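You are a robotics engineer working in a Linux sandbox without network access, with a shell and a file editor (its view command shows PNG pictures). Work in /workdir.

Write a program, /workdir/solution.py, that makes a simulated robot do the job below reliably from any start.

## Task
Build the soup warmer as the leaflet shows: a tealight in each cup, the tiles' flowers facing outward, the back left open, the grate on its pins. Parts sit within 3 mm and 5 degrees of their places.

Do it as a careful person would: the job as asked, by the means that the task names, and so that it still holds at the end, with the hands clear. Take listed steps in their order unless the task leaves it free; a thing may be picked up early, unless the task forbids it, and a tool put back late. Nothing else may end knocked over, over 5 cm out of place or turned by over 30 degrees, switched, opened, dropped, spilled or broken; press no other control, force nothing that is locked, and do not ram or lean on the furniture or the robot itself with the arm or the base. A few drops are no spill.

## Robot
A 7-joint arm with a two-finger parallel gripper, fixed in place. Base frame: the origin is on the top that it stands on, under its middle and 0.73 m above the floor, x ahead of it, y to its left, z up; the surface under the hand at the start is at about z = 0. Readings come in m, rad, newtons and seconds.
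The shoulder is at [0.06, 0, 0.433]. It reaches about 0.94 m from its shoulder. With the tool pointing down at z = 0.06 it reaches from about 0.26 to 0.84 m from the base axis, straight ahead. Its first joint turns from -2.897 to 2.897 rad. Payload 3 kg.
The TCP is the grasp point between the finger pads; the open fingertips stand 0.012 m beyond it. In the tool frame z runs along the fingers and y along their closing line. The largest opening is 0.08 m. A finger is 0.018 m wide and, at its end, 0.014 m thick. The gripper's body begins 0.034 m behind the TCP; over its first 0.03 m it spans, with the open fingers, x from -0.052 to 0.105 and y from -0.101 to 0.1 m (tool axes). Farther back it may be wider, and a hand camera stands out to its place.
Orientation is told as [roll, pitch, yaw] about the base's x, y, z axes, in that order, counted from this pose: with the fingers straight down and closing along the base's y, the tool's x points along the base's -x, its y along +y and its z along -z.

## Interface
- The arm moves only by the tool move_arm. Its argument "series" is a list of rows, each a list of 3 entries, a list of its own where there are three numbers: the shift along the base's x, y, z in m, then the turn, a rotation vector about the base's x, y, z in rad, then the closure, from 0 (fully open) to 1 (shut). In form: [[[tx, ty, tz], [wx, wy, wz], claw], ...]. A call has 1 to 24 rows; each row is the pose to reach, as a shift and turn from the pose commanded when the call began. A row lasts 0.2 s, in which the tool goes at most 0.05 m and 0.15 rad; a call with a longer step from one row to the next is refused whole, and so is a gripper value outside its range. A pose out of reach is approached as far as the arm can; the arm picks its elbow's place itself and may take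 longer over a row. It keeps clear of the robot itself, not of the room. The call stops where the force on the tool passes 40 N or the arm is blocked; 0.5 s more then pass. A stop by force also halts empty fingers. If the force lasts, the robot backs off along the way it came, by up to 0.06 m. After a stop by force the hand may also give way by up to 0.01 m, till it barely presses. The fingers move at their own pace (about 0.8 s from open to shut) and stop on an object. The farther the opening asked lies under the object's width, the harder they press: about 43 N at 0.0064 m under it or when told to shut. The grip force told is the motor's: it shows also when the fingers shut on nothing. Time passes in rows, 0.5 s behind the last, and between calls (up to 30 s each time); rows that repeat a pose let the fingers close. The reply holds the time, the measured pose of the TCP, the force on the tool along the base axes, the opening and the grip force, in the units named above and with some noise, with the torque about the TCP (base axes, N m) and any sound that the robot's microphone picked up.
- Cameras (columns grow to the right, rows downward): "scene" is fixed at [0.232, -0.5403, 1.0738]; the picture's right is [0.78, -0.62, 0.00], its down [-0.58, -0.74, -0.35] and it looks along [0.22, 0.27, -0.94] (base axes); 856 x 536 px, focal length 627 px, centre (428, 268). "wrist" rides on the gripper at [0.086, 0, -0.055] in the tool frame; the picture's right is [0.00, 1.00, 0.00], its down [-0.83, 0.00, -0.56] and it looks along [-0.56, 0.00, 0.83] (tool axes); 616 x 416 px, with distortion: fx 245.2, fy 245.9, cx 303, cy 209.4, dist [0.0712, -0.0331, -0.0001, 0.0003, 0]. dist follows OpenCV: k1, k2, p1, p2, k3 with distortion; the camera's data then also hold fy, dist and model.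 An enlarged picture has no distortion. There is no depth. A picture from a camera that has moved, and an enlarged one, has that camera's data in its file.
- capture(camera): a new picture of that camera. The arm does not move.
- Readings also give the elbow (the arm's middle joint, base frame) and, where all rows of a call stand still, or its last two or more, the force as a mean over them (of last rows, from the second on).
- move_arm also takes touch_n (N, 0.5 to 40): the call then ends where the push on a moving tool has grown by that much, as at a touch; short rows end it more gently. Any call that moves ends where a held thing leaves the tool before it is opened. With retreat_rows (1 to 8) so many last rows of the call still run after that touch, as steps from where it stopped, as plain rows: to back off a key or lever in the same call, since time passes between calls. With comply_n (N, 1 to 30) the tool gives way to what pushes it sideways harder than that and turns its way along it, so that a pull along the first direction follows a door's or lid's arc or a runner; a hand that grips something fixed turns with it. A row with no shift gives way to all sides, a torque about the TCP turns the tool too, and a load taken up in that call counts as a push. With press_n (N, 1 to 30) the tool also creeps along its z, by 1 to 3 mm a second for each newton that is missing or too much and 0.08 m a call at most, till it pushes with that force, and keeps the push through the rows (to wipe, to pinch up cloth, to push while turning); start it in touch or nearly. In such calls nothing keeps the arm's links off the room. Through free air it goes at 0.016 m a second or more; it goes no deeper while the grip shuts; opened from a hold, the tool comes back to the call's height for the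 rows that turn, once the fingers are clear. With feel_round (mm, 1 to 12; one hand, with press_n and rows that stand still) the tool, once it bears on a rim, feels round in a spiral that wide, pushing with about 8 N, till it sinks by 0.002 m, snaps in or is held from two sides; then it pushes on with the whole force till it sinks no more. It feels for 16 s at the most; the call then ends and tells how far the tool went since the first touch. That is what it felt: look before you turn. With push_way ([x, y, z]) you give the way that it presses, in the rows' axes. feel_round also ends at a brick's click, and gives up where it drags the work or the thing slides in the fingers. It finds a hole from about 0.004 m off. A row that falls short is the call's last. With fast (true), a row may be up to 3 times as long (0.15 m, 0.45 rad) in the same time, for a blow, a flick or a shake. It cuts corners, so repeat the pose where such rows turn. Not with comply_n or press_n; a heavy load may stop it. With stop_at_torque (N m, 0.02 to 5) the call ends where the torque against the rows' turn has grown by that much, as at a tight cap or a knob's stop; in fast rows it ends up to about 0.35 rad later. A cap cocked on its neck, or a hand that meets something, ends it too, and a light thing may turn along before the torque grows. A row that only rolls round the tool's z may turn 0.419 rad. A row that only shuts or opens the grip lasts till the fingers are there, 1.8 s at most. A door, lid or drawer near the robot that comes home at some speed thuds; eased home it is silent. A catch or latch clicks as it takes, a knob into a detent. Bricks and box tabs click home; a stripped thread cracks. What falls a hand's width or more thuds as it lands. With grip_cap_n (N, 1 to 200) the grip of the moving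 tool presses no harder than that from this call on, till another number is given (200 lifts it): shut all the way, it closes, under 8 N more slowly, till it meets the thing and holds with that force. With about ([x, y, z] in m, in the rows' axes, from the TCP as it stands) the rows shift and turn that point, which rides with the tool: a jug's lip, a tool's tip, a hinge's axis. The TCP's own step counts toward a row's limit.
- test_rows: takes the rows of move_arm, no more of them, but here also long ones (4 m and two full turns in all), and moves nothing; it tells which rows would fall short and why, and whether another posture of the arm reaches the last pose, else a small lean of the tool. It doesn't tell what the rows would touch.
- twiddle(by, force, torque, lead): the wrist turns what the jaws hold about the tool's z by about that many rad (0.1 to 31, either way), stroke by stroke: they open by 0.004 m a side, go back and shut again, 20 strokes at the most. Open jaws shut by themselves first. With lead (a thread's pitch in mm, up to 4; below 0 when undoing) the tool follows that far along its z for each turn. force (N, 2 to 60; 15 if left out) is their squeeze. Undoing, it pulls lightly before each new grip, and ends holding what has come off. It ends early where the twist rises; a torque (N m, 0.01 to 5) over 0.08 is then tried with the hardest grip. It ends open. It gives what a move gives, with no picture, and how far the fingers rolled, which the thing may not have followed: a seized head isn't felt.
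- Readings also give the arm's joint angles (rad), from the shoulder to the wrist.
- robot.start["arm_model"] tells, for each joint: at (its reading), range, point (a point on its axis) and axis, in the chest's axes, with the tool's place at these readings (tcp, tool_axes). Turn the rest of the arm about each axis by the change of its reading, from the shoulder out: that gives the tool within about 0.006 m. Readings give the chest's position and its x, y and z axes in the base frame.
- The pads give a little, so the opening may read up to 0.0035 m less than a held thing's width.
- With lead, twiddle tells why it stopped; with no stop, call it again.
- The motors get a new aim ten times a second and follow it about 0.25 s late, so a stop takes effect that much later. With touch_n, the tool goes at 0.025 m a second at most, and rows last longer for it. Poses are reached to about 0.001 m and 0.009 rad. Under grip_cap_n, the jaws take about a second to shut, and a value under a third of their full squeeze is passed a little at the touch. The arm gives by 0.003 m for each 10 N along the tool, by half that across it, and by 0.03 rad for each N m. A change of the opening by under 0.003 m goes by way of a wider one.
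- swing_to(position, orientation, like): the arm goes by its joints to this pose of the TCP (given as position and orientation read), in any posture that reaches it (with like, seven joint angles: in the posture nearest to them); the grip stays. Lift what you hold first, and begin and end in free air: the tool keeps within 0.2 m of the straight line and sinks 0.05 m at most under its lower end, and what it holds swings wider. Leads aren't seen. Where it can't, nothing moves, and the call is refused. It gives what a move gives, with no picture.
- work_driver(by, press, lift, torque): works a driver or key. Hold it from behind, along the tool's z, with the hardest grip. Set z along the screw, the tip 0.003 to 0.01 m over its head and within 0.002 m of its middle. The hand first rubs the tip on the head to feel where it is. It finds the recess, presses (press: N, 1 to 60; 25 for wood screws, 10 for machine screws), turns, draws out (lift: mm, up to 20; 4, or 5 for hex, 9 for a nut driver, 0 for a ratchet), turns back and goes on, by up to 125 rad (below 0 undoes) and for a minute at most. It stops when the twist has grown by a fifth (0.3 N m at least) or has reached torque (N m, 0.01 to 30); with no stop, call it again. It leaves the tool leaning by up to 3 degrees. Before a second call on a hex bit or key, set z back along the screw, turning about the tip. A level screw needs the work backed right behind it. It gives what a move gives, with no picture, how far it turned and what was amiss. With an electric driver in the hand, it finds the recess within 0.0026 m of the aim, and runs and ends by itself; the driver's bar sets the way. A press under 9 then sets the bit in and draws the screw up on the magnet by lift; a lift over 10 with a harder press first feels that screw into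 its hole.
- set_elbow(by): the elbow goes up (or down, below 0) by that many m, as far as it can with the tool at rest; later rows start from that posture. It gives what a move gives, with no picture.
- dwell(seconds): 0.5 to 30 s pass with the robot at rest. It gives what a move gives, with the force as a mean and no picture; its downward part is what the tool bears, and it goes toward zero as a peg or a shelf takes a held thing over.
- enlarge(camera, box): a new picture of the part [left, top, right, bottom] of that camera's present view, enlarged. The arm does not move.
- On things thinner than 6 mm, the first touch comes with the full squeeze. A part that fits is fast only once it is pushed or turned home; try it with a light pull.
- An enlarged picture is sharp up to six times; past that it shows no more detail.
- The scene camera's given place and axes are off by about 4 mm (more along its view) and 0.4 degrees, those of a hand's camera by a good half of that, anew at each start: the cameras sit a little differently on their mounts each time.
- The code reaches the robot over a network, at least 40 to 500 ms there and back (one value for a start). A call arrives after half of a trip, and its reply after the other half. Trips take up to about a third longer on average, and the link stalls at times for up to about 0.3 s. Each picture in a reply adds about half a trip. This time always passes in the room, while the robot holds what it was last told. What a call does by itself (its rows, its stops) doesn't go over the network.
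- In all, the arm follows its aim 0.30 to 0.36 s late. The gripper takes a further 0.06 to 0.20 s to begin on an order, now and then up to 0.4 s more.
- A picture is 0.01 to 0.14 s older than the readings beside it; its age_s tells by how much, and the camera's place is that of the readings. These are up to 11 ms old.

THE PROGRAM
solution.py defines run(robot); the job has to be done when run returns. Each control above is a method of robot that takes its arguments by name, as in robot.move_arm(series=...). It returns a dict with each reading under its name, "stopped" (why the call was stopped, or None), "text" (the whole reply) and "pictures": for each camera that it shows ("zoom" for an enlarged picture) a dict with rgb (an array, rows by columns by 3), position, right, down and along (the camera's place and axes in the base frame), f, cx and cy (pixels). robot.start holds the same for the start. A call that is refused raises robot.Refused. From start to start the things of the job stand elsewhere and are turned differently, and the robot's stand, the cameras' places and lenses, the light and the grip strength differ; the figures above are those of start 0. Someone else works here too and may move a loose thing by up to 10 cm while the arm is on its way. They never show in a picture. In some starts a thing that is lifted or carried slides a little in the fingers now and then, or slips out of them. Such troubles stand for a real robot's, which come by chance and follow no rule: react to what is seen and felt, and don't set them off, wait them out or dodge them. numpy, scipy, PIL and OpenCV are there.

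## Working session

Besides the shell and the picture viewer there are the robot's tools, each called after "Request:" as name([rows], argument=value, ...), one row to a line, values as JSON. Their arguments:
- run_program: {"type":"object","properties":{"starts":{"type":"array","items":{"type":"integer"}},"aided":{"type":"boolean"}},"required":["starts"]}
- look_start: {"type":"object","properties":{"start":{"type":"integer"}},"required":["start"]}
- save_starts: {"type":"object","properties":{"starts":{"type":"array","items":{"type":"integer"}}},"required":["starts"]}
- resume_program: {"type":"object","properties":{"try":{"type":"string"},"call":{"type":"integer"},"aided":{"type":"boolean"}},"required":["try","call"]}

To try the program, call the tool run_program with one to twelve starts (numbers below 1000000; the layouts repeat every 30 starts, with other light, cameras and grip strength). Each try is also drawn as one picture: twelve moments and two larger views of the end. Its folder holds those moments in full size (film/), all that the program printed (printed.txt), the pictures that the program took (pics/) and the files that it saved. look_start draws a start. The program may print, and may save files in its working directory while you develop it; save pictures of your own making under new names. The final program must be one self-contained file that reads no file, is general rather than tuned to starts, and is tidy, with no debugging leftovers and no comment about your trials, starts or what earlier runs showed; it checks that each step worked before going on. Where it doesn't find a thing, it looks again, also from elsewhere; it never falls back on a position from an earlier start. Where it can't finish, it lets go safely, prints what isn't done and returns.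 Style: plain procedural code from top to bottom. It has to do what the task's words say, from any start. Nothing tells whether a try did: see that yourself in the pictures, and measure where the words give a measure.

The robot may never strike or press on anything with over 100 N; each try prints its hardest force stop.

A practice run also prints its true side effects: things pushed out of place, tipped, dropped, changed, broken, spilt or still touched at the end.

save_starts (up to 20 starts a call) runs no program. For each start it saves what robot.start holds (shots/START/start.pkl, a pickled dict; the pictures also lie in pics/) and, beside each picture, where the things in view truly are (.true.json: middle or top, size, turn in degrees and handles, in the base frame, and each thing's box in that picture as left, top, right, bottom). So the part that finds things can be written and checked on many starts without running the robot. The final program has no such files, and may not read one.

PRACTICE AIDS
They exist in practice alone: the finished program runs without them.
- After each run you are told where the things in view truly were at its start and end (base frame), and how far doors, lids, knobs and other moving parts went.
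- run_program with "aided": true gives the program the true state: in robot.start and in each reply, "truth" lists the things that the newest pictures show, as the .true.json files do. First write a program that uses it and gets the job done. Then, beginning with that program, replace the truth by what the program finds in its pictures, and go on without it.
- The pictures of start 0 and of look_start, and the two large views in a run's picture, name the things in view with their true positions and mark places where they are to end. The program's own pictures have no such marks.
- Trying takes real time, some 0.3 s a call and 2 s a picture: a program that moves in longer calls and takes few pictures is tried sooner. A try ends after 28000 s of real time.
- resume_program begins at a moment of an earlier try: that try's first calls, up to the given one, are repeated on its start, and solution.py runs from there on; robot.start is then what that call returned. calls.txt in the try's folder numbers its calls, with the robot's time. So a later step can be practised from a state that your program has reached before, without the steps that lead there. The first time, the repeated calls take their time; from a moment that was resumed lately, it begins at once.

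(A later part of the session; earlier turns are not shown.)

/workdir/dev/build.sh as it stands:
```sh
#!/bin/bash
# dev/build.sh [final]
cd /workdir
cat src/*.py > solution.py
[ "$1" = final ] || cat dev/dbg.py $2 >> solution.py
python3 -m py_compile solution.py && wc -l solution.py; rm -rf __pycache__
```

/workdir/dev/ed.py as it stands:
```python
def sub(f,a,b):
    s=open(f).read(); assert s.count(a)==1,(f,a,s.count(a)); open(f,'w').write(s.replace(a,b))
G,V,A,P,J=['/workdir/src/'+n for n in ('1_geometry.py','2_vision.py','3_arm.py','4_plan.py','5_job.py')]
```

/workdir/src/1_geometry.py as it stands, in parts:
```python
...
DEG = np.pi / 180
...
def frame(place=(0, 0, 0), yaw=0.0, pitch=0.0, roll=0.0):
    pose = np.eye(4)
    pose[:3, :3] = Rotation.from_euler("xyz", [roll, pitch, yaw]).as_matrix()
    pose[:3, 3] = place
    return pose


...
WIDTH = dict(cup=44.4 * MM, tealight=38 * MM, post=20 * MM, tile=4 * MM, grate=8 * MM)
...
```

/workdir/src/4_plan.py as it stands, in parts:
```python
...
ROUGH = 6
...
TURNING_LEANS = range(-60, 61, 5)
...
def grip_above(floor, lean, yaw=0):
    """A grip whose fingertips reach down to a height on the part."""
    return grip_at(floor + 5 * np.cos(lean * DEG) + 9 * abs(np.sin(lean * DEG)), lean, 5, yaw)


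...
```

```bash
cd /workdir && cat src/3_arm.py src/4_plan.py
```

```text
# ---------------------------------------------------------------- the arm

# Changes of the joint angles that swing the wrist aside, by less and by more.
ASIDE = [(side * shoulder, 0.2, -1.1 * side * shoulder, 0.6, side * wrist, -0.9, -0.87 * side * wrist)
         for shoulder, wrist in ((-0.8, 1.5), (-0.4, 2.2)) for side in (1, -1)]


def learn_arm(start):
    model, chest = start["arm_model"], np.array(start["chest position"])
    hand = frame(chest + model["tcp"])
    hand[:3, :3] = np.array(model["tool_axes"]).T * [-1, 1, -1]
    world["arm"] = dict(at=np.array(model["at"]), range=np.array(model["range"]), hand=hand,
                        axes=np.array(model["axis"]), points=chest + model["point"])


def arm_chain(joints):
    """For rows of joint angles: the hand's poses, and the joints' axes and places."""
    arm = world["arm"]
    pose, axes, points = np.tile(np.eye(4), (len(joints), 1, 1)), [], []
    for angles, axis, point in zip((joints - arm["at"]).T, arm["axes"], arm["points"]):
        axes.append(pose[:, :3, :3] @ axis)
        points.append(pose[:, :3, :3] @ point + pose[:, :3, 3])
        turn = np.tile(np.eye(4), (len(joints), 1, 1))
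        turn[:, :3, :3] = Rotation.from_rotvec(np.outer(angles, axis)).as_matrix()
        turn[:, :3, 3] = point - turn[:, :3, :3] @ point
        pose = pose @ turn
    return pose @ arm["hand"], np.stack(axes, 1), np.stack(points, 1)


def polar(poses):
    """Bearing and distance from the shoulder, and the hand's twist against that bearing."""
    offset = poses[..., :2, 3] - world["arm"]["points"][0, :2]
    bearing = np.arctan2(offset[..., 1], offset[..., 0])
    middle = -world["arm"]["range"][6].mean()
    twist = (heading(poses) - bearing - middle + np.pi) % (2 * np.pi) - np.pi + middle
    return bearing, np.linalg.norm(offset, axis=-1), twist


def solve_joints(poses, seeds):
    """Joint angles near these for hand poses, and how near the arm is to its limits (inf: out of reach)."""
    low, high = world["arm"]["range"].T + np.outer([0.4, -0.03], np.arange(7) == 3)
    joints = seeds
    for count in range(36):
        hands, axes, points = arm_chain(joints)
        turn = Rotation.from_matrix(poses[:, :3, :3] @ hands[:, :3, :3].transpose(0, 2, 1)).as_rotvec()
        miss = np.c_[poses[:, :3, 3] - hands[:, :3, 3], 0.3 * turn]
        slopes = np.dstack([np.cross(axes, hands[:, None, :3, 3] - points), 0.3 * axes])
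        drift = 0.1 * (seeds - joints) * [0, 0, 1, 0, 1, 0, 0] * (count < 24)
        rest = miss - (slopes * drift[..., None]).sum(1)
        damped = slopes.transpose(0, 2, 1) @ slopes + 4e-4 * np.eye(6)
        step = (slopes @ np.linalg.solve(damped, rest[..., None]))[..., 0] + drift
        step /= np.maximum(1, np.abs(step).max(1, keepdims=True) / 0.4)
        joints = np.clip(joints + step, low, high)
    spare = np.minimum(joints - low, high - joints)
    strain = (np.maximum(0.4 - spare, 0) ** 2).sum(1) * 12 + 0.1 * joints[:, 4] ** 2
    reached = (np.linalg.norm(miss, axis=1) < MM) & (spare.min(1) > 0.02)
    return joints, np.where(reached, strain, np.inf)


def cramped(joints, lift):
    """Tells where the arm would fold too tightly if the hand were lifted from these postures."""
    wrist = arm_chain(joints)[2][:, 5] - world["arm"]["points"][0]
    wrist[:, 2] += np.clip(-wrist[:, 2], 0, lift)
    return np.linalg.norm(wrist, axis=1) < 0.24


def postures(poses, lift=85 * MM):
    """Joint angles for hand poses, with their strain. Close to the robot the wrist is swung aside."""
    bearing, _, twist = polar(poses)
    seeds = np.tile([0, 0.4, 0, 2.0, 0, 0.7, 0], (len(poses), 1))
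    seeds[:, 0], seeds[:, 6] = bearing, -twist
    joints, strain = solve_joints(poses, seeds)
    tight = cramped(joints, lift) | (joints[:, 3] > 2.9)
    strain += 7 * cramped(joints, lift)
    for change in ASIDE if tight.any() else ():
        other, other_strain = solve_joints(poses[tight], seeds[tight] + change)
        other_strain += 1 + 0.2 * other[:, 4] ** 2 + 7 * cramped(other, lift)
        better = other_strain < strain[tight]
        index = np.flatnonzero(tight)[better]
        joints[index], strain[index] = other[better], other_strain[better]
    return joints, strain


def note(reply, asked=None):
    """Takes in the readings of a reply. The next rows count from the place asked for, if it was reached."""
    hand = aim = frame(reply["position"], *reply["orientation"][::-1])
    if asked is not None and not reply["stopped"] and "out of reach" not in reply["text"]:
        aim = shifted(hand, *(asked - hand)[:3, 3]) if apart(hand, asked) < 5 * MM else hand
    world.update(hand=hand, aim=aim, gap=reply["finger_gap"], joints=np.array(reply["joint angles"]))
    if world["held"]:
        world["held"]["pose"] = hand @ world["hold"]


def rows_to(poses):
    """The rows that lead through these poses; their turns go on smoothly past half a circle."""
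    rows, last = [], np.zeros(3)
    for pose in poses:
        shift, turn = difference(pose, world["aim"])
        last = min(turn, turn - 2 * np.pi * unit(turn), key=lambda option: np.linalg.norm(option - last))
        rows.append([shift.tolist(), last.tolist(), world["claw"]])
    return rows


def move(poses, **options):
    """One call of rows through these poses. Tells whether it ran to its end."""
    try:
        reply = world["robot"].move_arm(series=rows_to(poses), **options)
    except world["robot"].Refused:
        return False
    note(reply, None if "press_n" in options else poses[-1])
    return not reply["stopped"]


def follow(waypoints, stride=42 * MM, settle=2, **options):
    """Moves the hand through poses in short rows. Tells whether it got to the last one."""
    poses, last = [], world["aim"]
    for waypoint in waypoints:
        shift, turn = difference(waypoint, last)
        count = int(max(np.linalg.norm(shift) / stride, np.linalg.norm(turn) / 0.125)) + 1
        for share in np.arange(1, count + 1) / count:
            poses.append(shifted(turned(last, share * turn), *share * shift))
        last = waypoint
    while poses:
        batch, poses = poses[:24 - settle], poses[24 - settle:]
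        if not move(batch + batch[-1:] * (0 if poses else settle), **options):
            return False
        if apart(world["hand"], batch[-1]) > 5 * MM or askew(world["hand"], batch[-1]) > 2.2 * DEG:
            return False
    return True


def backed_off(hand, height):
    """The hand's pose at another height, such that the fingers stay on either side of what they grip."""
    way = np.array([0, 0, 1]) - hand[2, 1] * hand[:3, 1]
    return shifted(hand, *way * (height - hand[2, 3]) / way[2])


def ask_gap(width):
    """Sets the opening of the fingers for the moves to come."""
    world["claw"] = float(np.clip(1 - width / 0.08, 0, 1))


def holding():
    """Tells whether the part that was gripped is still between the fingers."""
    return world["gap"] > 0.8 * WIDTH[world["held"]["kind"]] - MM


# ---------------------------------------------------------------- keeping clear

def surface_points(solids, spacing):
    points = []
    for middle, half, is_round in solids:
        counts = np.ceil(2 * half / spacing).astype(int) + 1
        grid = np.stack(np.meshgrid(*[np.linspace(-1, 1, count) for count in counts]), -1).reshape(-1, 3)
        grid = grid[np.abs(grid).max(1) > 0.999]
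        if is_round:
            grid[:, :2] /= np.maximum(1, np.linalg.norm(grid[:, :2], axis=1, keepdims=True))
        points.append(middle + half * grid)
    return np.vstack(points)


def height_map(without=None):
    """The height of what stands on the table, but for one part."""
    heights = np.zeros_like(world["ground"])
    bodies = [corners(PLINTH)] + [apply(part["pose"], corners(solid)) for part in world["parts"]
                                  if part is not without for solid in KINDS[part["kind"]]["solids"]]
    for body in sorted(bodies, key=lambda body: body[:, 2].max()):
        paint(heights, cells(body), float(body[:, 2].max()))
    # Holders that show through the grate are under it.
    holders = world["holders"] * (without is None or without["kind"] != "grate")
    return np.maximum.reduce([heights, world["ground"], holders, world["tall"]])


def headroom(heights, poses, points):
    """For each pose, how far the lowest of these points is above the map."""
    placed = points @ poses[:, :3, :3].transpose(0, 2, 1) + poses[:, None, :3, 3]
    return (placed[..., 2] - lookup(heights, placed)).min(1)


def crowding(heights, poses, gap):
    """How close the hand comes to things at these poses (inf: it would touch them)."""
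    fingers, body = surface_points(finger_solids(gap), 7 * MM), surface_points(HAND, 14 * MM)
    cost = np.zeros(len(poses))
    for margin, penalty in ((2, np.inf), (4, 2.0), (8, 0.6), (16, 0.15)):
        live = np.isfinite(cost)
        under_fingers = headroom(cv2.dilate(heights, disc(margin * MM)), poses[live], fingers) / MM
        under_body = headroom(cv2.dilate(heights, disc((margin + 4) * MM)), poses[live], body) / MM
        cost[live] += np.where((under_fingers < 0.8) | (under_body < 2 + margin / 2), penalty, 0)
    return cost


def pose_costs(heights, poses, gap):
    """How awkward these hand poses are for the arm and for what stands around (inf: impossible)."""
    cost = crowding(heights, poses, gap) + 2 * tilt(poses) ** 2
    live = np.isfinite(cost)
    if live.any():
        joints, strain = postures(poses[live])
        elbow, wrist = arm_chain(joints)[2][:, [3, 5]].transpose(1, 0, 2)
        links = np.stack([wrist + (elbow - wrist) * share for share in (0, 0.2, 0.4, 0.6)], 1)
        room = (links[..., 2] - lookup(cv2.dilate(heights, np.ones((55, 55), np.uint8)), links)).min(1)
        outline = poses[live, :2, :3] @ surface_points(HAND, 60 * MM).T + poses[live, :2, 3:]
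        column = np.linalg.norm(outline - world["arm"]["points"][0, :2, None], axis=1).min(1)
        cost[live] += np.where((room > 70 * MM) & (column > 0.1), strain + 7 * (column < 0.125), np.inf)
    return cost


def raised(pose, lift, posture, give=0.14):
    """A pose lifted, and moved away from the robot if the arm cannot fold that far; with its posture."""
    outward = frame(yaw=polar(pose)[0])[:3, 0]
    poses = np.array([shifted(pose, *(outward * more + [0, 0, lift])) for more in np.linspace(0, give, 8)])
    joints, strain = solve_joints(poses, np.tile(posture, (len(poses), 1)))
    first = (np.isfinite(strain) & (joints[:, 3] < 2.97)).argmax()
    return poses[first], joints[first]


def way_up(pose, lift, posture):
    """The first steps of a lift, as straight as the arm can make them."""
    return [raised(pose, z, posture, 1.5 * z)[0] for z in np.array([3, 12, 40, 70]) * MM if z < lift]


def route(start, goal, posture):
    """How high over start and goal the arm swings clear of everything, and its postures on the way."""
    load, points = world["held"], surface_points(finger_solids(0.08) + HAND, 20 * MM)
    if load:
        carried = surface_points(KINDS[load["kind"]]["solids"], 20 * MM)
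        points = np.vstack([points, apply(world["hold"], carried)])
    heights = np.maximum(cv2.dilate(height_map(load), disc(24 * MM)), 80 * MM) + (22 if load else 12) * MM
    lifts, more = np.maximum(-headroom(heights, np.array([start, goal]), points), 0), 0
    for _ in range(8):
        lifts += more
        first, last = raised(start, lifts[0], world["joints"])[1], raised(goal, lifts[1], posture)[1]
        joints = np.linspace(first, last, 33)
        lack = np.maximum(-headroom(heights, arm_chain(joints)[0], points), 0)
        if lack.max() < 3 * MM:
            break
        more = np.minimum([lack[:23].max(), lack[-23:].max()], 0.08)
    return lifts, joints


def swing(joints):
    """Takes the arm through a row of postures. Tells whether the hand got to the end.

    A swing that bows or sags much, or that the robot refuses, is made in two halves.
    """
    path, half = arm_chain(joints)[0], len(joints) // 2
    end = path[-1]
    bow = path[:, :3, 3] - np.linspace(path[0, :3, 3], end[:3, 3], len(path))
    sag = path[[0, -1], 2, 3].min() - path[:, 2, 3].min()
    if np.linalg.norm(bow, axis=1).max() < 0.16 and sag < 45 * MM:
        orientation = Rotation.from_matrix(end[:3, :3]).as_euler("xyz")
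        with suppress(world["robot"].Refused):
            note(world["robot"].swing_to(position=end[:3, 3].tolist(), orientation=orientation.tolist(),
                                         like=joints[-1].tolist()), end)
            return apart(world["hand"], end) < 5 * MM and askew(world["hand"], end) < 2 * DEG
    return follow([end]) if half < 2 else swing(joints[:half + 1]) and swing(joints[half:])


def travel(goal, then=None):
    """Goes up, across and down to a pose, in a posture that suits the next. Tells whether it is there."""
    start, load = world["hand"], world["held"]
    posture = (postures(goal[None], 10 * MM) if then is None else postures(then[None]))[0][0]
    lifts, joints = route(start, goal, posture)
    first, last = arm_chain(joints[[0, -1]])[0]
    if lifts[0] > 4 * MM:
        follow(way_up(start, lifts[0], world["joints"]) + [first], settle=0)
    if load and not holding():
        return False
    if not (swing(joints) or apart(world["hand"], last) < 30 * MM and follow([last])):
        return False
    if apart(last, goal) < 4 * MM and askew(last, goal) < DEG:
        return True
    return follow(way_up(goal, lifts[1], posture)[:1:-1] + [goal])


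# ---------------------------------------------------------------- looking

def look():
    return cover_tall_things(make_view(world["robot"].capture(camera="wrist")["pictures"]["wrist"]))


def look_closely(points):
    """An enlarged picture of the part of the view that holds these points."""
    lens = world["lens"]
    pixels = project(lens, points, world["hand"] @ inv(lens["hand_in_camera"]) @ world["mount"])
    low, high = np.clip(pixels.min(0), 0, lens["size"]), np.clip(pixels.max(0), 0, lens["size"])
    size = lens["size"] * np.clip(((high - low + 24) / lens["size"]).max(), 1 / 6, 0.95)
    corner = np.clip((low + high - size) / 2, 0, lens["size"] - size)
    area = [int(value) for value in (*corner, *(corner + size))]
    return make_view(world["robot"].enlarge(camera="wrist", box=area)["pictures"]["zoom"])


def viewpoint(target, bearing, slope, distance):
    """The hand's pose that sets the camera a distance from a target, looking down at a slope."""
    sight = frame(yaw=bearing, pitch=slope)[:3, 0]
    hand = frame(yaw=bearing, pitch=slope - 62 * DEG)
    eye = inv(world["lens"]["hand_in_camera"])[:3, 3]
    return shifted(hand, *(target - distance * sight - hand[:3, :3] @ eye))


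def look_from(target, bearing, slope, distance, earlier=()):
    """Goes to an easy viewpoint near the one asked for, and away from those of earlier pictures."""
    changes = [(turn, tip, more)
               for turn in range(-165, 181, 15) for tip in (0, -12, 12) for more in (0, 0.04)]
    poses = np.array([viewpoint(target, bearing + turn * DEG, slope + tip * DEG, distance + more)
                      for turn, tip, more in changes])
    heights = np.maximum(height_map(world["held"]), 90 * MM)
    cost = pose_costs(heights, poses, 0.08) + np.abs(changes) @ [0.03, 0.04, 10]
    cost += 80 * np.maximum(0.33 - polar(poses)[1], 0)
    sights = unit((poses @ inv(world["lens"]["hand_in_camera"]))[:, :3, 3] - target)
    for view in earlier:
        cost += 8 * (sights @ unit(camera_of(view)[:3, 3] - target) > np.cos(28 * DEG))
    return np.isfinite(cost.min()) and travel(poses[cost.argmin()])


# ---------------------------------------------------------------- choosing grips

# How much wider than a part the fingers open.
PLAY = 11 * MM
# The cost of a grip that only serves to move a part to the open table.
ROUGH = 6
LEANS = (0, 6, -6, 12, -12, 19, -19, 26, -26)
SLIDING_LEANS = (0, 10, -10, 17, -17, 24, -24, 32, -32, 40, 46, 52, 58)
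TURNING_LEANS = range(-60, 61, 5)
STEEP = [side * lean for side in (1, -1) for lean in (35, 42, 48, 56, 64, 70, 80, 90)]


def grip_at(height, lean, depth, yaw=0):
    """The hand's pose on a part: the pads meet its axis at a height, this far from their tips."""
    return frame((0, 0, height * MM), yaw * DEG, lean * DEG) @ frame((0, 0, (12 - depth) * MM))


def grip_above(floor, lean, yaw=0):
    """A grip whose fingertips reach down to a height on the part."""
    return grip_at(floor + 5 * np.cos(lean * DEG) + 9 * abs(np.sin(lean * DEG)), lean, 5, yaw)


def grips(part):
    """Families of grips on a part: the width they span, a cost for makeshifts, and the hand's poses."""
    kind = part["kind"]
    if overturned(part):
        return [(WIDTH[kind], ROUGH + more, [frame(pitch=end * DEG) @ grip_above(more - 6, lean)
                                             for end in (0, 180) for lean in TURNING_LEANS]) for more in (0, 3)]
    if kind in ROUND:
        floor = -2.5 if kind == "cup" else -1
        return [(WIDTH[kind], 0.6 * more, [grip_above(floor + more, lean) for lean in LEANS])
                for more in (0, 2.5)]
    if kind == "post":
        usual = [grip_at(15, lean, 6) for lean in LEANS]
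        usual += [grip_at(12, lean, max(2, (abs(lean) - 38) / 8)) for lean in STEEP]
        along = [grip_at(height, lean, 2) for height in (22, 0, -14) for lean in STEEP if abs(lean) > 60]
        wide = LEANS + (33, -33, 39, -39, 45, -45)
        ends = [frame(roll=side * 90 * DEG) @ grip_above(-7.5, lean) for lean in wide for side in (1, -1)]
        return [(20 * MM, 0, usual), (20 * MM, 1.2, along + [grip_at(24, lean, 5) for lean in LEANS]),
                (28 * MM, ROUGH, [grip_at(17, lean, 4, 45) for lean in wide]), (73 * MM, 2, ends)]
    if kind == "tile":
        edge = [(4 * MM, cost, [frame((along * MM, 0, 0)) @ grip_above(floor, lean, yaw)
                                for along in places for lean in LEANS for yaw in (0, 180)])
                for floor, places, cost in ((4, [0], 0), (16, [0], 2), (14, [-25, 25], 4))]
        across = [(50 * MM, cost, [frame(roll=face * 90 * DEG) @ grip_above(floor, lean, yaw)
                                   for face in (1, -1) for yaw in (0, 180) for lean in (-4, -12, -20)])
                  for floor, cost in ((-5, 0), (-1, 1))]
        corner = [frame((side * 40 * MM, 0, 0)) @ grip_above(8, side * lean * np.cos(yaw * DEG), yaw)
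                  for side in (1, -1) for yaw in (0, 180) for lean in (40, 50, 60)]
        return edge + across + [(4 * MM, 2, corner)]
    return [(8 * MM, cost, [frame((x * MM, 0, 0)) @ grip_above(floor, lean, 90)
                            for x in bars for lean in LEANS])
            for floor, bars, cost in ((-5, [0], 0), (-2.5, [0], 1), (-2.5, [-32, 32], ROUGH))]


def hand_options(part, poses, holds, gap, lift=0.0):
    """Hand poses (by grip and part pose) with their costs."""
    hands = shifted(np.array(poses)[None] @ np.array(holds)[:, None], z=lift)
    return hands, pose_costs(height_map(part), hands.reshape(-1, 4, 4), gap).reshape(hands.shape[:2])


def plan_moves(part, targets, roughest=ROUGH):
    """Ways to take a part to one of the targets: their cost, the grip and the hand's last pose."""
    kind, plans = part["kind"], []
    ends = [pose for target in targets for pose in alike(kind, target)]
    for width, makeshift, holds in grips(part):
        picks, pick_costs = hand_options(part, alike(kind, part["pose"]), holds, width + PLAY)
        usable = np.isfinite(pick_costs).any(1)
        if makeshift > roughest or not usable.any():
            continue
        picks, pick_costs, holds = picks[usable], pick_costs[usable], np.array(holds)[usable]
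        pick_costs += makeshift + part["failures"] * (2 + world["chance"].random(pick_costs.shape))
        places, place_costs = hand_options(part, ends, holds, width + PLAY, DROP[kind])
        twists = np.abs(polar(picks)[2][:, :, None] - polar(places)[2][:, None])
        costs = pick_costs[:, :, None] + place_costs[:, None] + 0.04 * twists
        grip, pick, place = best = np.unravel_index(costs.argmin(), costs.shape)
        if np.isfinite(costs[best]):
            plans.append(dict(cost=costs[best], part=part, grip=inv(part["pose"]) @ picks[grip, pick],
                              width=width, place=places[grip, place]))
    return plans


def plan_building(part):
    """Ways to take a part straight to a free seat."""
    return plan_moves(part, seats(part["kind"]).values(), ROUGH - 1)


def leaning_spots(heights):
    """Poses in which a tile stands on its end beside the base and leans on a post."""
    spots = [base()["pose"] @ frame(yaw=side * DEG) @ frame((x * MM, -82 * MM, 48 * MM), roll=-13 * DEG)
             @ frame(yaw=face * DEG, pitch=90 * DEG)
             for side in range(0, 360, 90) for x in (-68, 68) for face in (0, 180)]
    foot = np.array([[59.5, 0, z] for z in range(-30, 31, 10)]) * MM
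    return [spot for spot in spots if not lookup(heights, apply(spot, foot)).any()]


def free_spots(part):
    """Poses in which a part can be set down on the table, to be gripped anew."""
    heights = height_map(part)
    if part["kind"] == "tile" and abs(part["pose"][2, 1]) > 0.7:
        return leaning_spots(heights)
    free = (heights == 0) & (MAP_POINTS[..., 0] > 0.18)
    room = cv2.distanceTransform(free.astype(np.uint8), cv2.DIST_L2, 5) * CELL
    offset = MAP_POINTS - world["arm"]["points"][0, :2]
    score = np.minimum(room, 0.13) - 0.25 * np.abs(np.linalg.norm(offset, axis=2) - 0.5)
    score -= 0.03 * np.linalg.norm(MAP_POINTS - part["pose"][:2, 3], axis=2)
    spot = np.unravel_index(score.argmax(), score.shape)
    turns = {"post": [(0, 0), (0, -90), (35, -90), (-35, -90)],
             "tile": [(yaw, 0) for yaw in range(0, 360, 60)],
             "grate": [(0, 0), (90, 0)]}.get(part["kind"], [(0, 0)])
    if overturned(part):
        # The hand cannot tip far near the table: a quarter turn is nearly made, and the part settles.
        pitch = 100 if tilt(part["pose"]) > 130 * DEG else 15
        turns = [(yaw, pitch) for yaw in range(0, 360, 45)]
    bearing = np.arctan2(*offset[spot][::-1])
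    poses = [frame(yaw=bearing + yaw * DEG, pitch=pitch * DEG) for yaw, pitch in turns]
    return [shifted(pose, *MAP_POINTS[spot], height_under(part["kind"], pose)) for pose in poses]


def plan_stopovers(part):
    """Ways to set a part down on the open table, rated also by how it can go on from there."""
    plans, before = [], dict(part)
    for spot in free_spots(part):
        ways = plan_moves(part, [spot])
        part.update(pose=spot, failures=0)
        onward = min([plan["cost"] for plan in plan_building(part)] + [30]) if ways else None
        part.update(before)
        if ways and (onward < 30 or apart(part["pose"], spot) > 0.05 or overturned(part)):
            plans += [dict(plan, cost=2 + plan["cost"] + onward, spots=[spot]) for plan in ways]
    return plans


def grip_costs(part, poses):
    """For each of these poses of a part, the cost of the easiest grip on it."""
    ends = [end for pose in poses for end in alike(part["kind"], pose)]
    costs = [makeshift + hand_options(part, ends, holds, width + PLAY)[1].min(0)
             for width, makeshift, holds in grips(part)]
    return np.min(costs, axis=0).reshape(len(poses), -1).min(1)


def slide_shifts(part, heights):
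    """The ways along which a part can be slid, and how much room it has at their ends."""
    kind, pose = part["kind"], part["pose"]
    half = height_under(kind, pose)
    free = (heights < max(pose[2, 3] - half, 5 * MM * (kind == "tile")) + 4 * MM).astype(np.uint8)
    room = cv2.distanceTransform(free, cv2.DIST_L2, 5) * CELL
    body = apply(pose, 0.9 * surface_points(KINDS[kind]["solids"], 6 * MM))
    shifts = np.vstack([length * MM * ring(24) for length in (13, 25, 45, 70)])
    paths = shifts[:, None] * np.linspace(0.1, 1, 10)[:, None]
    level = np.ptp(lookup(world["ground"], pose[:3, 3] + paths), axis=1) == 0
    shifts = shifts[level & (half < 15 * MM) & (lookup(room, body + paths[:, :, None]).min((1, 2)) > 0)]
    if kind == "tile" and half < 22 * MM:
        # Lengthwise a tile also comes off whatever it leans on.
        shifts = np.vstack([shifts, np.outer([120, -120, 80, -80], unit(pose[:3, 0] * [1, 1, 0])) * MM])
    return shifts, lookup(room, body + shifts[:, None]).min(1)


def plan_slides(part):
    """Ways to slide a low part under the closed fingertips to where it is easier to grip."""
    pose, heights, plans = part["pose"], height_map(part), []
    shifts, room = slide_shifts(part, heights)
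    top = pose[:3, 3] + [0, 0, min(height_under(part["kind"], pose), 11 * MM)]
    hands = np.array([frame(top, yaw * DEG, lean * DEG) @ frame((-9 * MM * np.sign(lean), 0, 12 * MM))
                      for yaw in range(0, 360, 10) for lean in SLIDING_LEANS])
    starts = pose_costs(heights, hands, 0) + part["failures"] * (2 + world["chance"].random(len(hands)))
    hands, starts = hands[np.isfinite(starts)], starts[np.isfinite(starts)]
    if not len(shifts) or not len(hands):
        return plans
    ends = np.array([shifted(pose, *shift) for shift in shifts])
    onward = grip_costs(part, ends)
    worthwhile = (onward + 4 <= grip_costs(part, [pose])) | (part["failures"] % 3 == 2)
    onward = np.minimum(onward, 40) + 10 * np.abs(polar(ends)[1] - 0.5)
    onward += 50 * (room == 0) - 30 * np.minimum(room, 0.06)
    for way in [way for way in np.argsort(onward) if worthwhile[way]][:10]:
        costs = (starts + pose_costs(heights, shifted(hands, *shifts[way]), 0)) / 2
        hand = hands[costs.argmin()]
        plans.append(dict(cost=costs.min() + onward[way], part=part, grip=inv(pose) @ hand, slide=shifts[way],
                          place=shifted(hand, *shifts[way])))
    return [plan for plan in plans if np.isfinite(plan["cost"])]
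```

```bash
cd /workdir && cat src/5_job.py; cat dev/dbg.py
```

```text
# ---------------------------------------------------------------- finding things

SURVEY = [(1.5, 0.3, 0.45), (0.75, 0.3, 0.45), (0, 0.3, 0.45), (-0.8, 0.3, 0.4),
          (-0.6, 0.54, 0.2), (0, 0.54, 0.2), (0.6, 0.54, 0.2)]
LOOSE = ("grate", "post", "cup", "tile", "tealight")


def survey():
    """Pictures of the whole table from high up; each round takes them from other places."""
    shift, twist = [(0, 0), (-0.3, 0.9), (-0.15, -0.9)][world["surveys"] % 3]
    world["surveys"] += 1
    views = []
    for bearing, radius, pitch in SURVEY:
        place = world["arm"]["points"][0] + radius * frame(yaw=bearing + shift)[:3, 0]
        travel(frame((*place[:2], 0.42), bearing + shift + twist, 0.3 if twist else pitch))
        views.append(make_view(world["robot"].capture(camera="wrist")["pictures"]["wrist"]))
    return views


def look_around(place, bearing, slope=55 * DEG, distance=0.24):
    """Pictures of a place on the table from two sides."""
    target, views = np.array([place[0], place[1], 25 * MM]), []
    for turn in (-35, 35):
        if look_from(target, bearing + turn * DEG, slope, distance, views):
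            views.append(look())
    return views


def move_base(pose):
    for part in world["parts"]:
        if part["slot"] is not None:
            part["pose"] = pose @ inv(base()["pose"]) @ part["pose"]
    base()["pose"] = pose


def calibrate(overviews):
    """Measures the base from several sides, and with it how the camera sits on the hand."""
    views, middle = [], base()["pose"][:3, 3] + [0, 0, 11 * MM]
    for turn, slope, distance in ((0, 55, 0.26), (-80, 65, 0.2), (90, 75, 0.22), (170, 55, 0.24)):
        if look_from(middle, polar(base()["pose"])[0] + turn * DEG, slope * DEG, distance, views):
            views.append(look_closely(apply(base()["pose"], extent("base"))))
    if len(views) < 2:
        return False
    pose, sigma = base()["pose"], [0.01, 0.01, 0.02 * MM, 2e-4, 2e-4, 0.1] + [5 * MM] * 3 + [0.01] * 3
    for reach in (8 * MM, 2 * MM):
        pose, share = fit(base(), views + overviews, pose, sigma, reach)
    move_base(label_in_front(base(), views, pose))
    return share > 0.75


def check_base(view):
    """Keeps track of the base. Tells whether a picture shows it in its place, or else both tealights."""
    sigma = [MM, MM, 0.02 * MM, 2e-4, 2e-4, 0.01]
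    pose, share = fit(base(), [view], base()["pose"], sigma)
    if share > 0.6:
        move_base(pose)
    return share > 0.6 or not seats("tealight") and all(
        fit(part, [view], part["pose"], sigma, 2 * MM)[1] > 0.5 for part in parts_of("tealight"))


def find_base():
    """Looks for the base from two sides, around its last place. Tells whether it was found."""
    near = base()["pose"][:3, 3]
    pose, merit = locate(base(), look_around(near, polar(frame(near))[0], 68 * DEG, 0.33), near, 0.12)
    if merit > FOUND:
        move_base(pose)
    return merit > FOUND


def measure(part, views):
    """Refines the pose of a resting part. Tells whether it is still there."""
    pose, merit = fit_resting(part, views, part["pose"])
    if merit < 1.6:
        other, other_merit = locate(part, views, part["pose"][:2, 3], 25 * MM)
        if other_merit > merit + 0.2:
            pose, merit = other, other_merit
    # Seen edge-on, a tile does not show which way it faces.
    if merit < FOUND or part["kind"] == "tile" and pose[:3, 1] @ part["pose"][:3, 1] < 0:
        return False
    part["pose"] = pose
    return True


def find_missing(views):
    """Looks for missing parts in these pictures, then closely where one was last seen or may lie."""
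    doubts = {kind: discover(kind, views) for kind in LOOSE}
    for kind in LOOSE:
        places = [(part["pose"][:2, 3], None) for part in world["lost"] if part["kind"] == kind]
        if kind == "tile":
            places += [(tile["pose"][:2, 3], heading(tile["pose"]) + 90 * DEG) for tile in loose(kind)[:2]]
        for place, bearing in (places + [(place, None) for place in doubts[kind]])[:4]:
            if missing(kind):
                closer = look_around(place, polar(frame((*place, 0)))[0] if bearing is None else bearing)
                for part in loose(kind):
                    if np.linalg.norm(part["pose"][:2, 3] - place) < 0.1 and len(closer) > 1:
                        measure(part, closer)
                discover(kind, closer)
    world["lost"] = []


def get_bearings():
    """Maps the table, calibrates the camera and finds the parts. Tells whether the base was found."""
    while world["surveys"] < 3:
        views = survey()
        world.update(parts=[], tall=np.zeros_like(world["tall"]), mount=np.eye(4))
        learn_wood(views)
        map_mats(views)
        discover("base", views)
        map_tall_things(views)
        if parts_of("base") and calibrate(views):
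            map_mats(views)
            map_holders(views)
            map_tall_things(views)
            find_missing([cover_tall_things(view) for view in views])
            return True
    return False


def take_stock(view):
    """Strikes off the loose parts whose places a picture shows bare, and adds those it shows anew."""
    for kind in ("grate", "post", *ROUND):
        for part in loose(kind):
            if colour_share(part, [view], part["pose"], ["wood", "blue"]) > 0.7:
                lose(part)
        discover(kind, [view])


# ---------------------------------------------------------------- picking and placing

def ways_to_take(parts):
    """Plans for these parts: straight to a seat if that is easy, else by a stopover, else by a slide."""
    plans = [plan for part in parts for plan in plan_building(part)]
    if all(plan["cost"] > 7 for plan in plans):
        plans += [plan for part in parts for plan in plan_stopovers(part)]
    if all(plan["cost"] > 14 for plan in plans):
        plans = [plan for part in parts for plan in plan_slides(part)] or plans
    return plans


def fallen(part):
    """Tells whether a loose part lies on its side, or on the base."""
    lean = min(map(tilt, alike(part["kind"], part["pose"])))
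    return lean > 20 * DEG or apart(part["pose"], base()["pose"]) < 0.11


def choose(kind):
    """The next part of a kind, and how to take it. Fallen ones go first, unless they are hard to get at."""
    plans = ways_to_take([part for part in loose(kind) if fallen(part)])
    if all(plan["cost"] > 20 for plan in plans):
        others = ways_to_take([part for part in loose(kind) if not fallen(part)])
        plans += [dict(plan, cost=plan["cost"] + 20) for plan in others]
    return min(plans, key=lambda plan: plan["cost"], default=None)


def lower_to(pose, stride, force, settle=0):
    """Lines the hand up over a pose and lowers it until it touches. Gives the height that is left."""
    follow([backed_off(pose, world["aim"][2, 3]), pose], stride, settle, touch_n=force)
    return world["hand"][2, 3] - pose[2, 3]


def sight(plan, gap):
    """Looks at a part from above and again from close by. Tells whether it can be taken as planned."""
    part, kind = plan["part"], plan["part"]["kind"]
    planned, views = part["pose"], []
    ask_gap(max(gap, 30 * MM))
    # From above a tile shows only its edge, so it is looked at from the front first.
    if kind == "tile" and look_from(planned[:3, 3], heading(planned) + 90 * DEG, 60 * DEG, 0.22):
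        views.append(look())
    for close in (False, True):
        top = planned[2, 3] + height_under(kind, planned)
        hover = backed_off(part["pose"] @ plan["grip"], top + (24 if close else 80) * MM)
        if close:
            arrived = follow([hover], touch_n=6)
            views.append(look_closely(apply(part["pose"], extent(kind, 6 * MM))))
        else:
            arrived = travel(hover, planned @ plan["grip"]) or apart(world["hand"], hover) < 50 * MM
            views.append(look())
            take_stock(views[-1])
        if not any(other is part for other in world["parts"]):
            return False
        if not (arrived and measure(part, views)):
            part["failures"] += 1
            lose(part)
            return False
        if close and kind in ROUND:
            part["pose"] = ends_told_apart(part, views[-1])
        if apart(part["pose"], planned) > 8 * MM or askew(part["pose"], planned) > 10 * DEG:
            return False
        if not np.isfinite(crowding(height_map(part), (part["pose"] @ plan["grip"])[None], gap)[0]):
            return False
        ask_gap(gap)
    return not take_seat(part)


def pick_up(plan):
    """Goes to a part and grips it. Tells whether the fingers hold it."""
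    part = plan["part"]
    if not sight(plan, plan["width"] + PLAY):
        return False
    part["failures"] += 1
    if lower_to(part["pose"] @ plan["grip"], 4 * MM, 6, settle=1) > 2.5 * MM:
        follow([shifted(world["hand"], z=40 * MM)])
        lose(part)
        return False
    hold = inv(plan["grip"])
    hold[[0, 2], 3] = (inv(world["hand"]) @ part["pose"])[[0, 2], 3]
    ask_gap(0)
    follow([world["aim"]])
    world.update(held=part, hold=hold)
    if not holding() or world["gap"] > plan["width"] + 2 * MM:
        let_go()
        lose(part)
    return world["held"] is not None


def slide(plan):
    """Presses the closed fingertips lightly on a part and draws it to where it can be gripped."""
    part = plan["part"]
    if sight(plan, 0):
        lower_to(shifted(part["pose"] @ plan["grip"], z=-12 * MM), 2 * MM, 3)
        start = world["hand"]
        arrived = follow([shifted(start, *plan["slide"])], 4 * MM, press_n=5, push_way=[0, 0, -1])
        part["failures"] = 0 if arrived else part["failures"] + 1
        part["pose"] = shifted(part["pose"], *(world["hand"] - start)[:2, 3])
        follow([shifted(world["hand"], z=z * MM) for z in (5, 80)])
        lose(part)


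def let_go():
    """Opens the fingers and lifts them clear. Round a cup they open a little higher, off the base."""
    kind, world["held"] = world["held"]["kind"], None
    ask_gap(max(world["gap"], WIDTH[kind]) + PLAY)
    heights = [1.2 if kind == "cup" else 0] * 3 + [5, 15, 30, 70]
    for _ in range(2):
        if follow([shifted(world["aim"], z=z * MM) for z in heights], 25 * MM):
            break


def measure_hold():
    """Measures how the part sits in the fingers, where it may have slid. Tells whether it was seen."""
    part = world["held"]
    around = apply(part["pose"], extent(part["kind"], 4 * MM))
    view = look_closely(np.vstack([around, around - [0, 0, 14 * MM]]))
    hand, sigma = view["hand"], [1.5 * MM, 0.3 * MM, 1.5 * MM, 0.4 * DEG, 2 * DEG, 0.4 * DEG]
    down = unit(hand[2, :3] * [-1, 0, -1])
    best, best_share = fit(part, [view], hand @ world["hold"], sigma, 2.5 * MM, hand)
    for turn in (0, -8, 8, -18, 18):
        for slide in (0, 4, 8, 12, 16, 21, -4, -9) if best_share < 0.9 else ():
            start = hand @ frame(down * slide * MM, pitch=turn * DEG) @ world["hold"]
            pose, share = fit(part, [view], start, sigma, 2.5 * MM, hand)
            if share > best_share + 0.02:
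                best, best_share = pose, share
    if best_share > 0.5:
        world["hold"], part["pose"] = inv(hand) @ best, best
    return best_share > 0.5


def best_place(targets):
    """For the part as it is held: the easiest of its poses on these targets, or None."""
    part, kind = world["held"], world["held"]["kind"]
    ends = [pose for target in targets for pose in alike(kind, target)]
    hands, costs = hand_options(part, ends, [inv(world["hold"])], world["gap"] + PLAY, DROP[kind] + MM)
    costs = costs[0] + [30 * np.linalg.norm((hand - world["hand"])[:2, 3]) + 4 * askew(hand, world["hand"])
                        for hand in hands[0]]
    return ends[costs.argmin()] if np.isfinite(costs.min()) else None


def insert(target):
    """Lowers the held part into its seat, feeling for the way if it catches. Tells whether it is in."""
    kind = world["held"]["kind"]
    depth, slack = DEPTH[kind], SLACK[kind]
    planned = target @ inv(world["hold"])
    ready = shifted(planned, z=depth + (12 if kind == "tile" else 4) * MM)
    if lower_to(ready, 5 * MM, 6, settle=2) > 2 * MM or not holding() or not measure_hold():
        return False
    place = target @ inv(world["hold"])
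    if apart(place, planned) > 2.5 * MM:
        return False
    beyond = max(2 * MM, slack / 4)
    if lower_to(shifted(place, z=-beyond), 2 * MM, 12) - beyond > slack and holding():
        move([world["aim"]] * 12, press_n=12, feel_round=3, push_way=[0, 0, -1])
        measure_hold()
    return holding() and world["held"]["pose"][2, 3] - target[2, 3] < slack


def check_seat(part, seat):
    """Looks whether a part that was let go sits in its place; if not, it counts as loose again."""
    view = look_closely(apply(seat, extent(part["kind"], 8 * MM)))
    part["pose"], share = fit(part, [view], seat, [MM, MM, MM, 2 * DEG, 2 * DEG, 2 * DEG], 3 * MM)
    if share < 0.65 or not take_seat(part):
        part["pose"] = seat
        if measure(part, look_around(seat[:3, 3], polar(seat)[0], 60 * DEG, 0.22)):
            take_seat(part)
        else:
            lose(part)


def put_in(plan):
    """Carries the held part to its seat, lines it up by sight, lowers it and lets it go."""
    part, kind = plan["part"], plan["part"]["kind"]
    rise = DEPTH[kind] + 40 * MM
    above, just_found = shifted(plan["place"], z=rise), False
    for _ in range(6):
        if apart(above, world["hand"]) > 2 * MM or askew(above, world["hand"]) > 2 * DEG:
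            travel(above, shifted(above, z=-rise))
        if not holding():
            return
        in_place = check_base(look()) or just_found
        just_found = not in_place and find_base()
        target = best_place(seats(kind).values()) if holding() and measure_hold() else None
        if target is None:
            return
        above = shifted(target @ inv(world["hold"]), z=rise)
        aside = np.linalg.norm((above - world["hand"])[:2, 3])
        if in_place and aside < 10 * MM and askew(above, world["hand"]) < 8 * DEG:
            if insert(target):
                let_go()
                return check_seat(part, target)
            follow([shifted(world["hand"], z=above[2, 3] - world["hand"][2, 3])], 15 * MM)


def set_down(spots):
    """Sets the held part down on the open table, squarely as it is seen in the fingers."""
    part = world["held"]
    for _ in range(3):
        target, hold = best_place(spots), world["hold"]
        target = shifted(part["pose"], *(spots[0] - part["pose"])[:3, 3]) if target is None else target
        arrived = travel(shifted(target @ inv(hold), z=30 * MM), target @ inv(hold))
        if not holding():
            return
        measure_hold()
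        if arrived and apart(hold, world["hold"]) < 6 * MM and askew(hold, world["hold"]) < 6 * DEG:
            break
    lower_to(shifted(target @ inv(world["hold"]), z=-15 * MM), 2 * MM, 4)
    if holding():
        let_go()
        if part["kind"] in ROUND:
            part["pose"] = levelled(part["kind"], part["pose"])
        part["pose"][2, 3] = height_under(part["kind"], part["pose"])


def inspect():
    """Looks the warmer over from two sides. A tile that faces inward, or a part that is gone, is lost."""
    views = look_around(base()["pose"][:3, 3], polar(base()["pose"])[0], 58 * DEG, 0.28)
    for part in parts_of("tealight") + parts_of("post") + parts_of("tile") if len(views) > 1 else ():
        poses = np.array([part["pose"], part["pose"] @ frame(yaw=np.pi)])
        as_built, reversed_ = agreement(colour_maps(part, views, part["pose"][:3, 3]), poses)
        faces_inward = part["kind"] == "tile" and reversed_ > max(as_built, 0)
        if faces_inward or fit_resting(part, views, part["pose"])[1] < 0.7:
            lose(part)


def build():
    """Puts in one part after the other, as long as there is one to be found and a way to take it."""
    inspected = False
    for _ in range(48):
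        kind = next((kind for kind in SLOTS if seats(kind)), None)
        if kind is None:
            return
        if kind == "grate" and not inspected:
            inspect()
        inspected = kind == "grate"
        if world["lost"]:
            find_missing([])
            continue
        unseen = any(missing(kind) for kind in LOOSE) and world["surveys"] < 2
        plan = None if unseen else choose(kind)
        if plan is None:
            if world["surveys"] >= 4:
                return
            find_missing([cover_tall_things(view) for view in survey()])
        elif "slide" in plan:
            slide(plan)
        elif pick_up(plan):
            if "spots" in plan:
                plan["part"]["failures"] = 0
            else:
                put_in(plan)
            if world["held"] and holding():
                set_down(plan.get("spots") or free_spots(plan["part"]))
            if world["held"]:
                lose(world["held"])
                let_go()


def run(robot):
    empty = np.zeros(MAP_POINTS.shape[:2], np.float32)
    world.update(robot=robot, parts=[], lost=[], held=None, hold=None, claw=0.0, mount=np.eye(4), surveys=0,
                 chance=np.random.default_rng(0),
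                 ground=empty, holders=empty, tall=empty + 0.3)
    note(robot.start)
    learn_arm(robot.start)
    learn_lens(robot.start["pictures"]["wrist"])
    if not get_bearings():
        print("Nothing is done: the base was not found.")
        return
    build()
    follow([shifted(world["hand"], z=0.1)])
    for kind in SLOTS:
        if seats(kind):
            print(f"Not done: {len(seats(kind))} of {len(SLOTS[kind])} {kind}s are not in place.")


# ================================================================ debug wrappers (dev builds only)
import pickle, time, traceback
np.set_printoptions(precision=2, suppress=True, linewidth=220)
DBG = dict(log=[], truth=[], n=0, depth=0, fits=[], t=0, tr={}, pics={})
def log(*a):
    DBG["log"].append("%3d %s%s" % (DBG["n"], " " * DBG["depth"], " ".join(str(x) for x in a)))
def fmt(p): return "(%.1f %.1f %.1f y%.1f t%.1f)" % (*(p[:3, 3] * 1000), heading(p) / DEG, tilt(p) / DEG)
def fmt6(a, b):
    d = inv(b) @ a
    return "[%.2f %.2f %.2f | %.1f %.1f %.1f]" % (*(d[:3, 3] * 1000), *(Rotation.from_matrix(d[:3, :3]).as_rotvec() / DEG))
def vs_truth(kind, pose):
    ts = [t for t in DBG["truth"] if kind in t["name"]]
    if not ts: return ""
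    t = min(ts, key=lambda t: np.linalg.norm(t["centre"] - pose[:3, 3]))
    per = 360 if kind == "base" else 360 / KINDS[kind]["alike"]
    return "E(%.1f %.1f %.1f y%.0f t%d)" % (*((pose[:3, 3] - t["centre"]) * 1000), 0 if per == 15 else (heading(pose) / DEG - t["yaw"] + per / 2) % per - per / 2, t["tilt"])
class Spy:
    def __init__(self, robot): self.r = robot; self.start = robot.start; self.Refused = robot.Refused
    def __getattr__(self, name):
        f = getattr(self.r, name)
        def call(**k):
            DBG["n"] += 1
            try: r = f(**k)
            except Exception as e:
                log("REFUSED", name, str(k)[:200], str(e)[:200]); raise
            if r.get("truth"):
                DBG["truth"] = r["truth"]
            if name in ("capture", "enlarge"):
                DBG["pic"] = DBG["n"]; DBG["tr"][DBG["n"]] = r.get("truth")
            if name == "test_rows" and "would fall short" in r: log("TEST", str(r["would fall short"])[:160])
            if name in ("move_arm", "swing_to"):
                opts = {a: b for a, b in k.items() if a not in ("series", "like", "position", "orientation")}
                DBG.setdefault("moves", []).append((DBG["n"], k, {a: b for a, b in r.items() if a not in ("pictures", "truth")}))
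                if r["stopped"] or "sound" in r["text"] or "short" in r["text"] or "heard" in r["text"] or "press_n" in k or np.linalg.norm(r["force"]) > 6:
                    extra = [l for l in r["text"].split("\n") if l.split(":")[0] not in ("t", "position", "orientation", "force", "torque", "finger_gap", "grip_force", "joint angles", "elbow", "chest position", "chest axes", "joints allow a turn about the tool's z of")]
                    log("MOVE", opts, "z%.1f" % (r["position"][2] * 1000), "F", r["force"], "T", r["torque"], "gap", r["finger_gap"], " / ".join(extra).replace("the force on the tool changed by as much as was asked", "touch").split("; the commanded")[0][:260])
                if name == "swing_to" and np.abs(np.array(r["joint angles"]) - k["like"]).max() > 0.5: log("POSTURE", np.array(r["joint angles"]), np.array(k["like"]))
                DBG["q"] = r["joint angles"]; DBG["t"] = r["t"]
            return r
        return call
def wrap(name, before=None, after=None):
    f = globals()[name]
    def g(*a, **k):
        s = before(*a, **k) if before else None
        DBG["depth"] += 1
        try: r = f(*a, **k)
        finally: DBG["depth"] -= 1
        if after: after(r, s, *a, **k)
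        return r
    globals()[name] = g
def _view(r, s, picture):
    r["n"] = DBG["pic"]; r["held"] = world["held"] and (world["held"]["kind"], world["held"]["pose"])
    DBG["pics"][DBG["pic"]] = dict({k: v for k, v in picture.items() if k != "rgb"}, gap=world["gap"], held=r["held"])
wrap("make_view", after=_view)
def _fit(r, s, part, views, pose, sigma, reach=3 * MM, pivot=None):
    if DBG.get("quiet") == "hold": return
    DBG["fits"].append(dict(kind=part["kind"], views=[v["n"] for v in views], pose=pose, sigma=sigma, reach=reach, pivot=pivot, out=r, mount=s, n=DBG["n"],
                            others=[(p["kind"], p["pose"]) for p in world["parts"] if p is not part]))
    if not DBG.get("quiet"):
        log("fit#%d" % (len(DBG["fits"]) - 1), part["kind"], "%.2f" % r[1], fmt6(r[0], pose), vs_truth(part["kind"], r[0]))
wrap("fit", lambda *a, **k: world["mount"], _fit)
def _disc0(kind, views):
    DBG["quiet"] = True
    DBG.setdefault("states", []).append(("discover", DBG["n"], kind, [v["n"] for v in views], pickle.loads(pickle.dumps(world["parts"]))))
    return list(world["parts"])
def _disc(r, s, kind, views):
    DBG["quiet"] = False
    new = [p for p in world["parts"] if not any(p is o for o in s)]
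    if len(views) < 7 and (new or r): log("DISCOVER", kind, [v["n"] for v in views], [fmt(p["pose"]) + vs_truth(kind, p["pose"]) for p in new], "doubts", np.round(r, 2).tolist())
wrap("discover", _disc0, _disc)
def _loc0(*a):
    q = DBG.get("quiet"); DBG["quiet"] = True; return q
def _loc(r, s, part, *a):
    DBG["quiet"] = s
    if not s: log("LOCATE", part["kind"], "%.2f" % r[1], fmt(r[0]), vs_truth(part["kind"], r[0]))
wrap("locate", _loc0, _loc)
def _hold0():
    DBG["quiet"] = "hold"; DBG["best"] = 0
    return world["hold"]
def _hold(r, s):
    DBG["quiet"] = False
    part = world["held"]
    DBG["fits"].append(dict(kind=part["kind"], views=[DBG["pic"]], pose=world["hand"] @ s, pivot=world["hand"], out=(part["pose"], DBG["best"]), mount=world["mount"], n=DBG["n"],
                            others=[(p["kind"], p["pose"]) for p in world["parts"] if p is not part]))
    d = world["hold"] @ inv(s)
    log("HOLD#%d" % (len(DBG["fits"]) - 1), part["kind"], r, "%.2f" % DBG["best"], (world["hold"] - s)[:3, 3] * 1000, Rotation.from_matrix(d[:3, :3]).as_rotvec() / DEG, vs_truth(part["kind"], part["pose"]))
wrap("measure_hold", _hold0, _hold)
wrap("fit", after=lambda r, s, *a, **k: DBG.update(best=max(DBG.get("best", 0), r[1])))
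def _bear(r, s):
    log("mount", fmt6(world["mount"], np.eye(4)))
    DBG["truth"] = list({tuple(t["centre"]): t for n in sorted(DBG["tr"]) for t in DBG["tr"][n] or []}.values())
    log("parts", len(world["parts"]), " ".join(p["kind"][:2] + vs_truth(p["kind"], p["pose"]) for p in world["parts"]))
    DBG["world0"] = pickle.loads(pickle.dumps({k: v for k, v in world.items() if k != "robot"}))
wrap("get_bearings", after=_bear)
def _choose(r, s, kind):
    DBG.setdefault("states", []).append(("choose", DBG["n"], kind, world["hand"], pickle.loads(pickle.dumps(world["parts"]))))
    log("CHOOSE", kind, r and "cost %.1f part %s hand %s -> %s %s" % (r["cost"], fmt(r["part"]["pose"]), fmt(r["part"]["pose"] @ r["grip"]), fmt(r["place"]), "SPOT" * ("spots" in r) + "SLIDE" * ("slide" in r)), "t%d" % DBG["t"], np.array(DBG["q"]))
wrap("choose", after=_choose)
for _name in ("sight", "pick_up", "insert"):
    wrap(_name, after=lambda r, s, *a, _name=_name: (not r or _name == "pick_up") and log(_name.upper(), r, "gap %.1f" % (world["gap"] * 1000)))
wrap("check_seat", after=lambda r, s, part, seat: log("SEAT", part["kind"], part["slot"]))
wrap("lose", lambda part: log("LOSE", part["kind"], fmt(part["pose"])))
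wrap("set_down", lambda *a: log("SET_DOWN"))
wrap("survey", lambda *a: log("SURVEY", *a))
wrap("look_around", lambda place, *a: log("LOOK_AROUND", np.array(place) * 1000))
wrap("travel", after=lambda r, s, goal, *a: r or log("TRAVEL failed", fmt(goal), fmt(world["hand"])))
wrap("look_from", after=lambda r, s, *a: r or log("LOOK_FROM failed"))
wrap("lower_to", after=lambda r, s, pose, stride, force, **k: log("lower f%d" % force, "left %.1f" % (r * 1000), "off", (world["hand"] - pose)[:2, 3] * 1000, "%.1f" % (askew(world["hand"], pose) / DEG)))
def _insp0(): DBG["quiet"] = True; DBG["la"] = None
def _insp(r, s):
    V = DBG["views"]; o = []
    for part in world["parts"]:
        if part["slot"] is not None:
            pose, merit = fit_resting(part, V, part["pose"]); c = colour_share(part, V, part["pose"])
            a = agreement(colour_maps(part, V, part["pose"][:3, 3]), np.array([part["pose"], part["pose"] @ frame(yaw=np.pi)])) * 1e3
            o.append("%s %.2f c%.2f d%.1f" % (part["kind"][:2], merit, c, apart(pose, part["pose"]) * 1000) + (" %.1f/%.1f" % tuple(a) if part["kind"] == "tile" else ""))
    DBG["quiet"] = False
    log("INSPECT", [v["n"] for v in V], " | ".join(o))
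wrap("inspect", _insp0, _insp)
wrap("look_around", after=lambda r, s, *a: DBG.update(views=r))
_run = run
def run(robot):
    t0 = time.process_time()
    try:
        spy = Spy(robot)
        if "arm_model" not in robot.start or "wrist" not in robot.start.get("pictures", {}):
            spy.start = dict(robot.dwell(seconds=0.5), arm_model=robot.start.get("arm_model") or ARM_MODEL, pictures=robot.capture(camera="wrist")["pictures"])
        _run(spy)
    except Exception:
        log(traceback.format_exc()); print(traceback.format_exc()[-500:])
    log("END cpu %.0f t %.0f" % (time.process_time() - t0, DBG["t"]))
    open("log.txt", "w").write("\n".join(DBG["log"]) + "\n")
    pickle.dump({k: DBG.get(k) for k in ("fits", "pics", "tr", "world0", "states", "moves")}, open("dbg.pkl", "wb"))
ARM_MODEL = {'at': [0.44576, 0.12723, 0.00227, 2.37557, -0.00052, 0.63879, 0.44855], 'range': [[-2.86234, 2.86234], [-1.72788, 1.72788], [-2.86234, 2.86234], [0.10472, 3.03687], [-2.86234, 2.86234], [-0.57596, 3.12414], [-3.64774, 2.07694]], 'point': [[0.06, 0.0, 0.0], [0.06, 0.0, 0.0], [0.0962, 0.0173, 0.3135], [0.17, 0.0528, 0.303], [0.4359, 0.1807, 0.0439], [0.4359, 0.1807, 0.0439], [0.5152, 0.2189, -0.0631]], 'axis': [[0.0, 0.0, 1.0], [-0.4312, 0.9023, 0.0], [0.1146, 0.0547, 0.9919], [-0.4333, 0.9013, 0.0003], [0.5372, 0.2585, -0.8029], [-0.4337, 0.9011, 0.0], [0.0, -0.0001, -1.0]], 'slides': [False, False, False, False, False, False, False], 'tcp': [0.5152, 0.2189, -0.1631], 'tool_axes': [[-1.0, 0.0, 0.0], [0.0, 1.0, -0.0001], [0.0, -0.0001, -1.0]]}
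```

```bash
cd /workdir && python3 - <<'E'
exec(open('/workdir/dev/ed.py').read())
sub(P, '''        return [(WIDTH[kind], ROUGH + more, [frame(pitch=end * DEG) @ grip_above(more - 6, lean)
                                             for end in (0, 180) for lean in TURNING_LEANS]) for more in (0, 3)]
''', '''        return [(WIDTH[kind], ROUGH + more, [frame(pitch=end * DEG) @ grip_above(more - 6, lean)
                                             for end in (0, 180) for lean in TURNING_LEANS])
                for more in (0, 3)]
''')
E
(echo 'QUARTERS = (2, 2, 1)'; cat dev/flip.py) > /tmp/x.py; dev/build.sh debug /tmp/x.py; awk 'length>110 {print FILENAME": "FNR": "length}' src/*.py
```

```text
1973 solution.py
```

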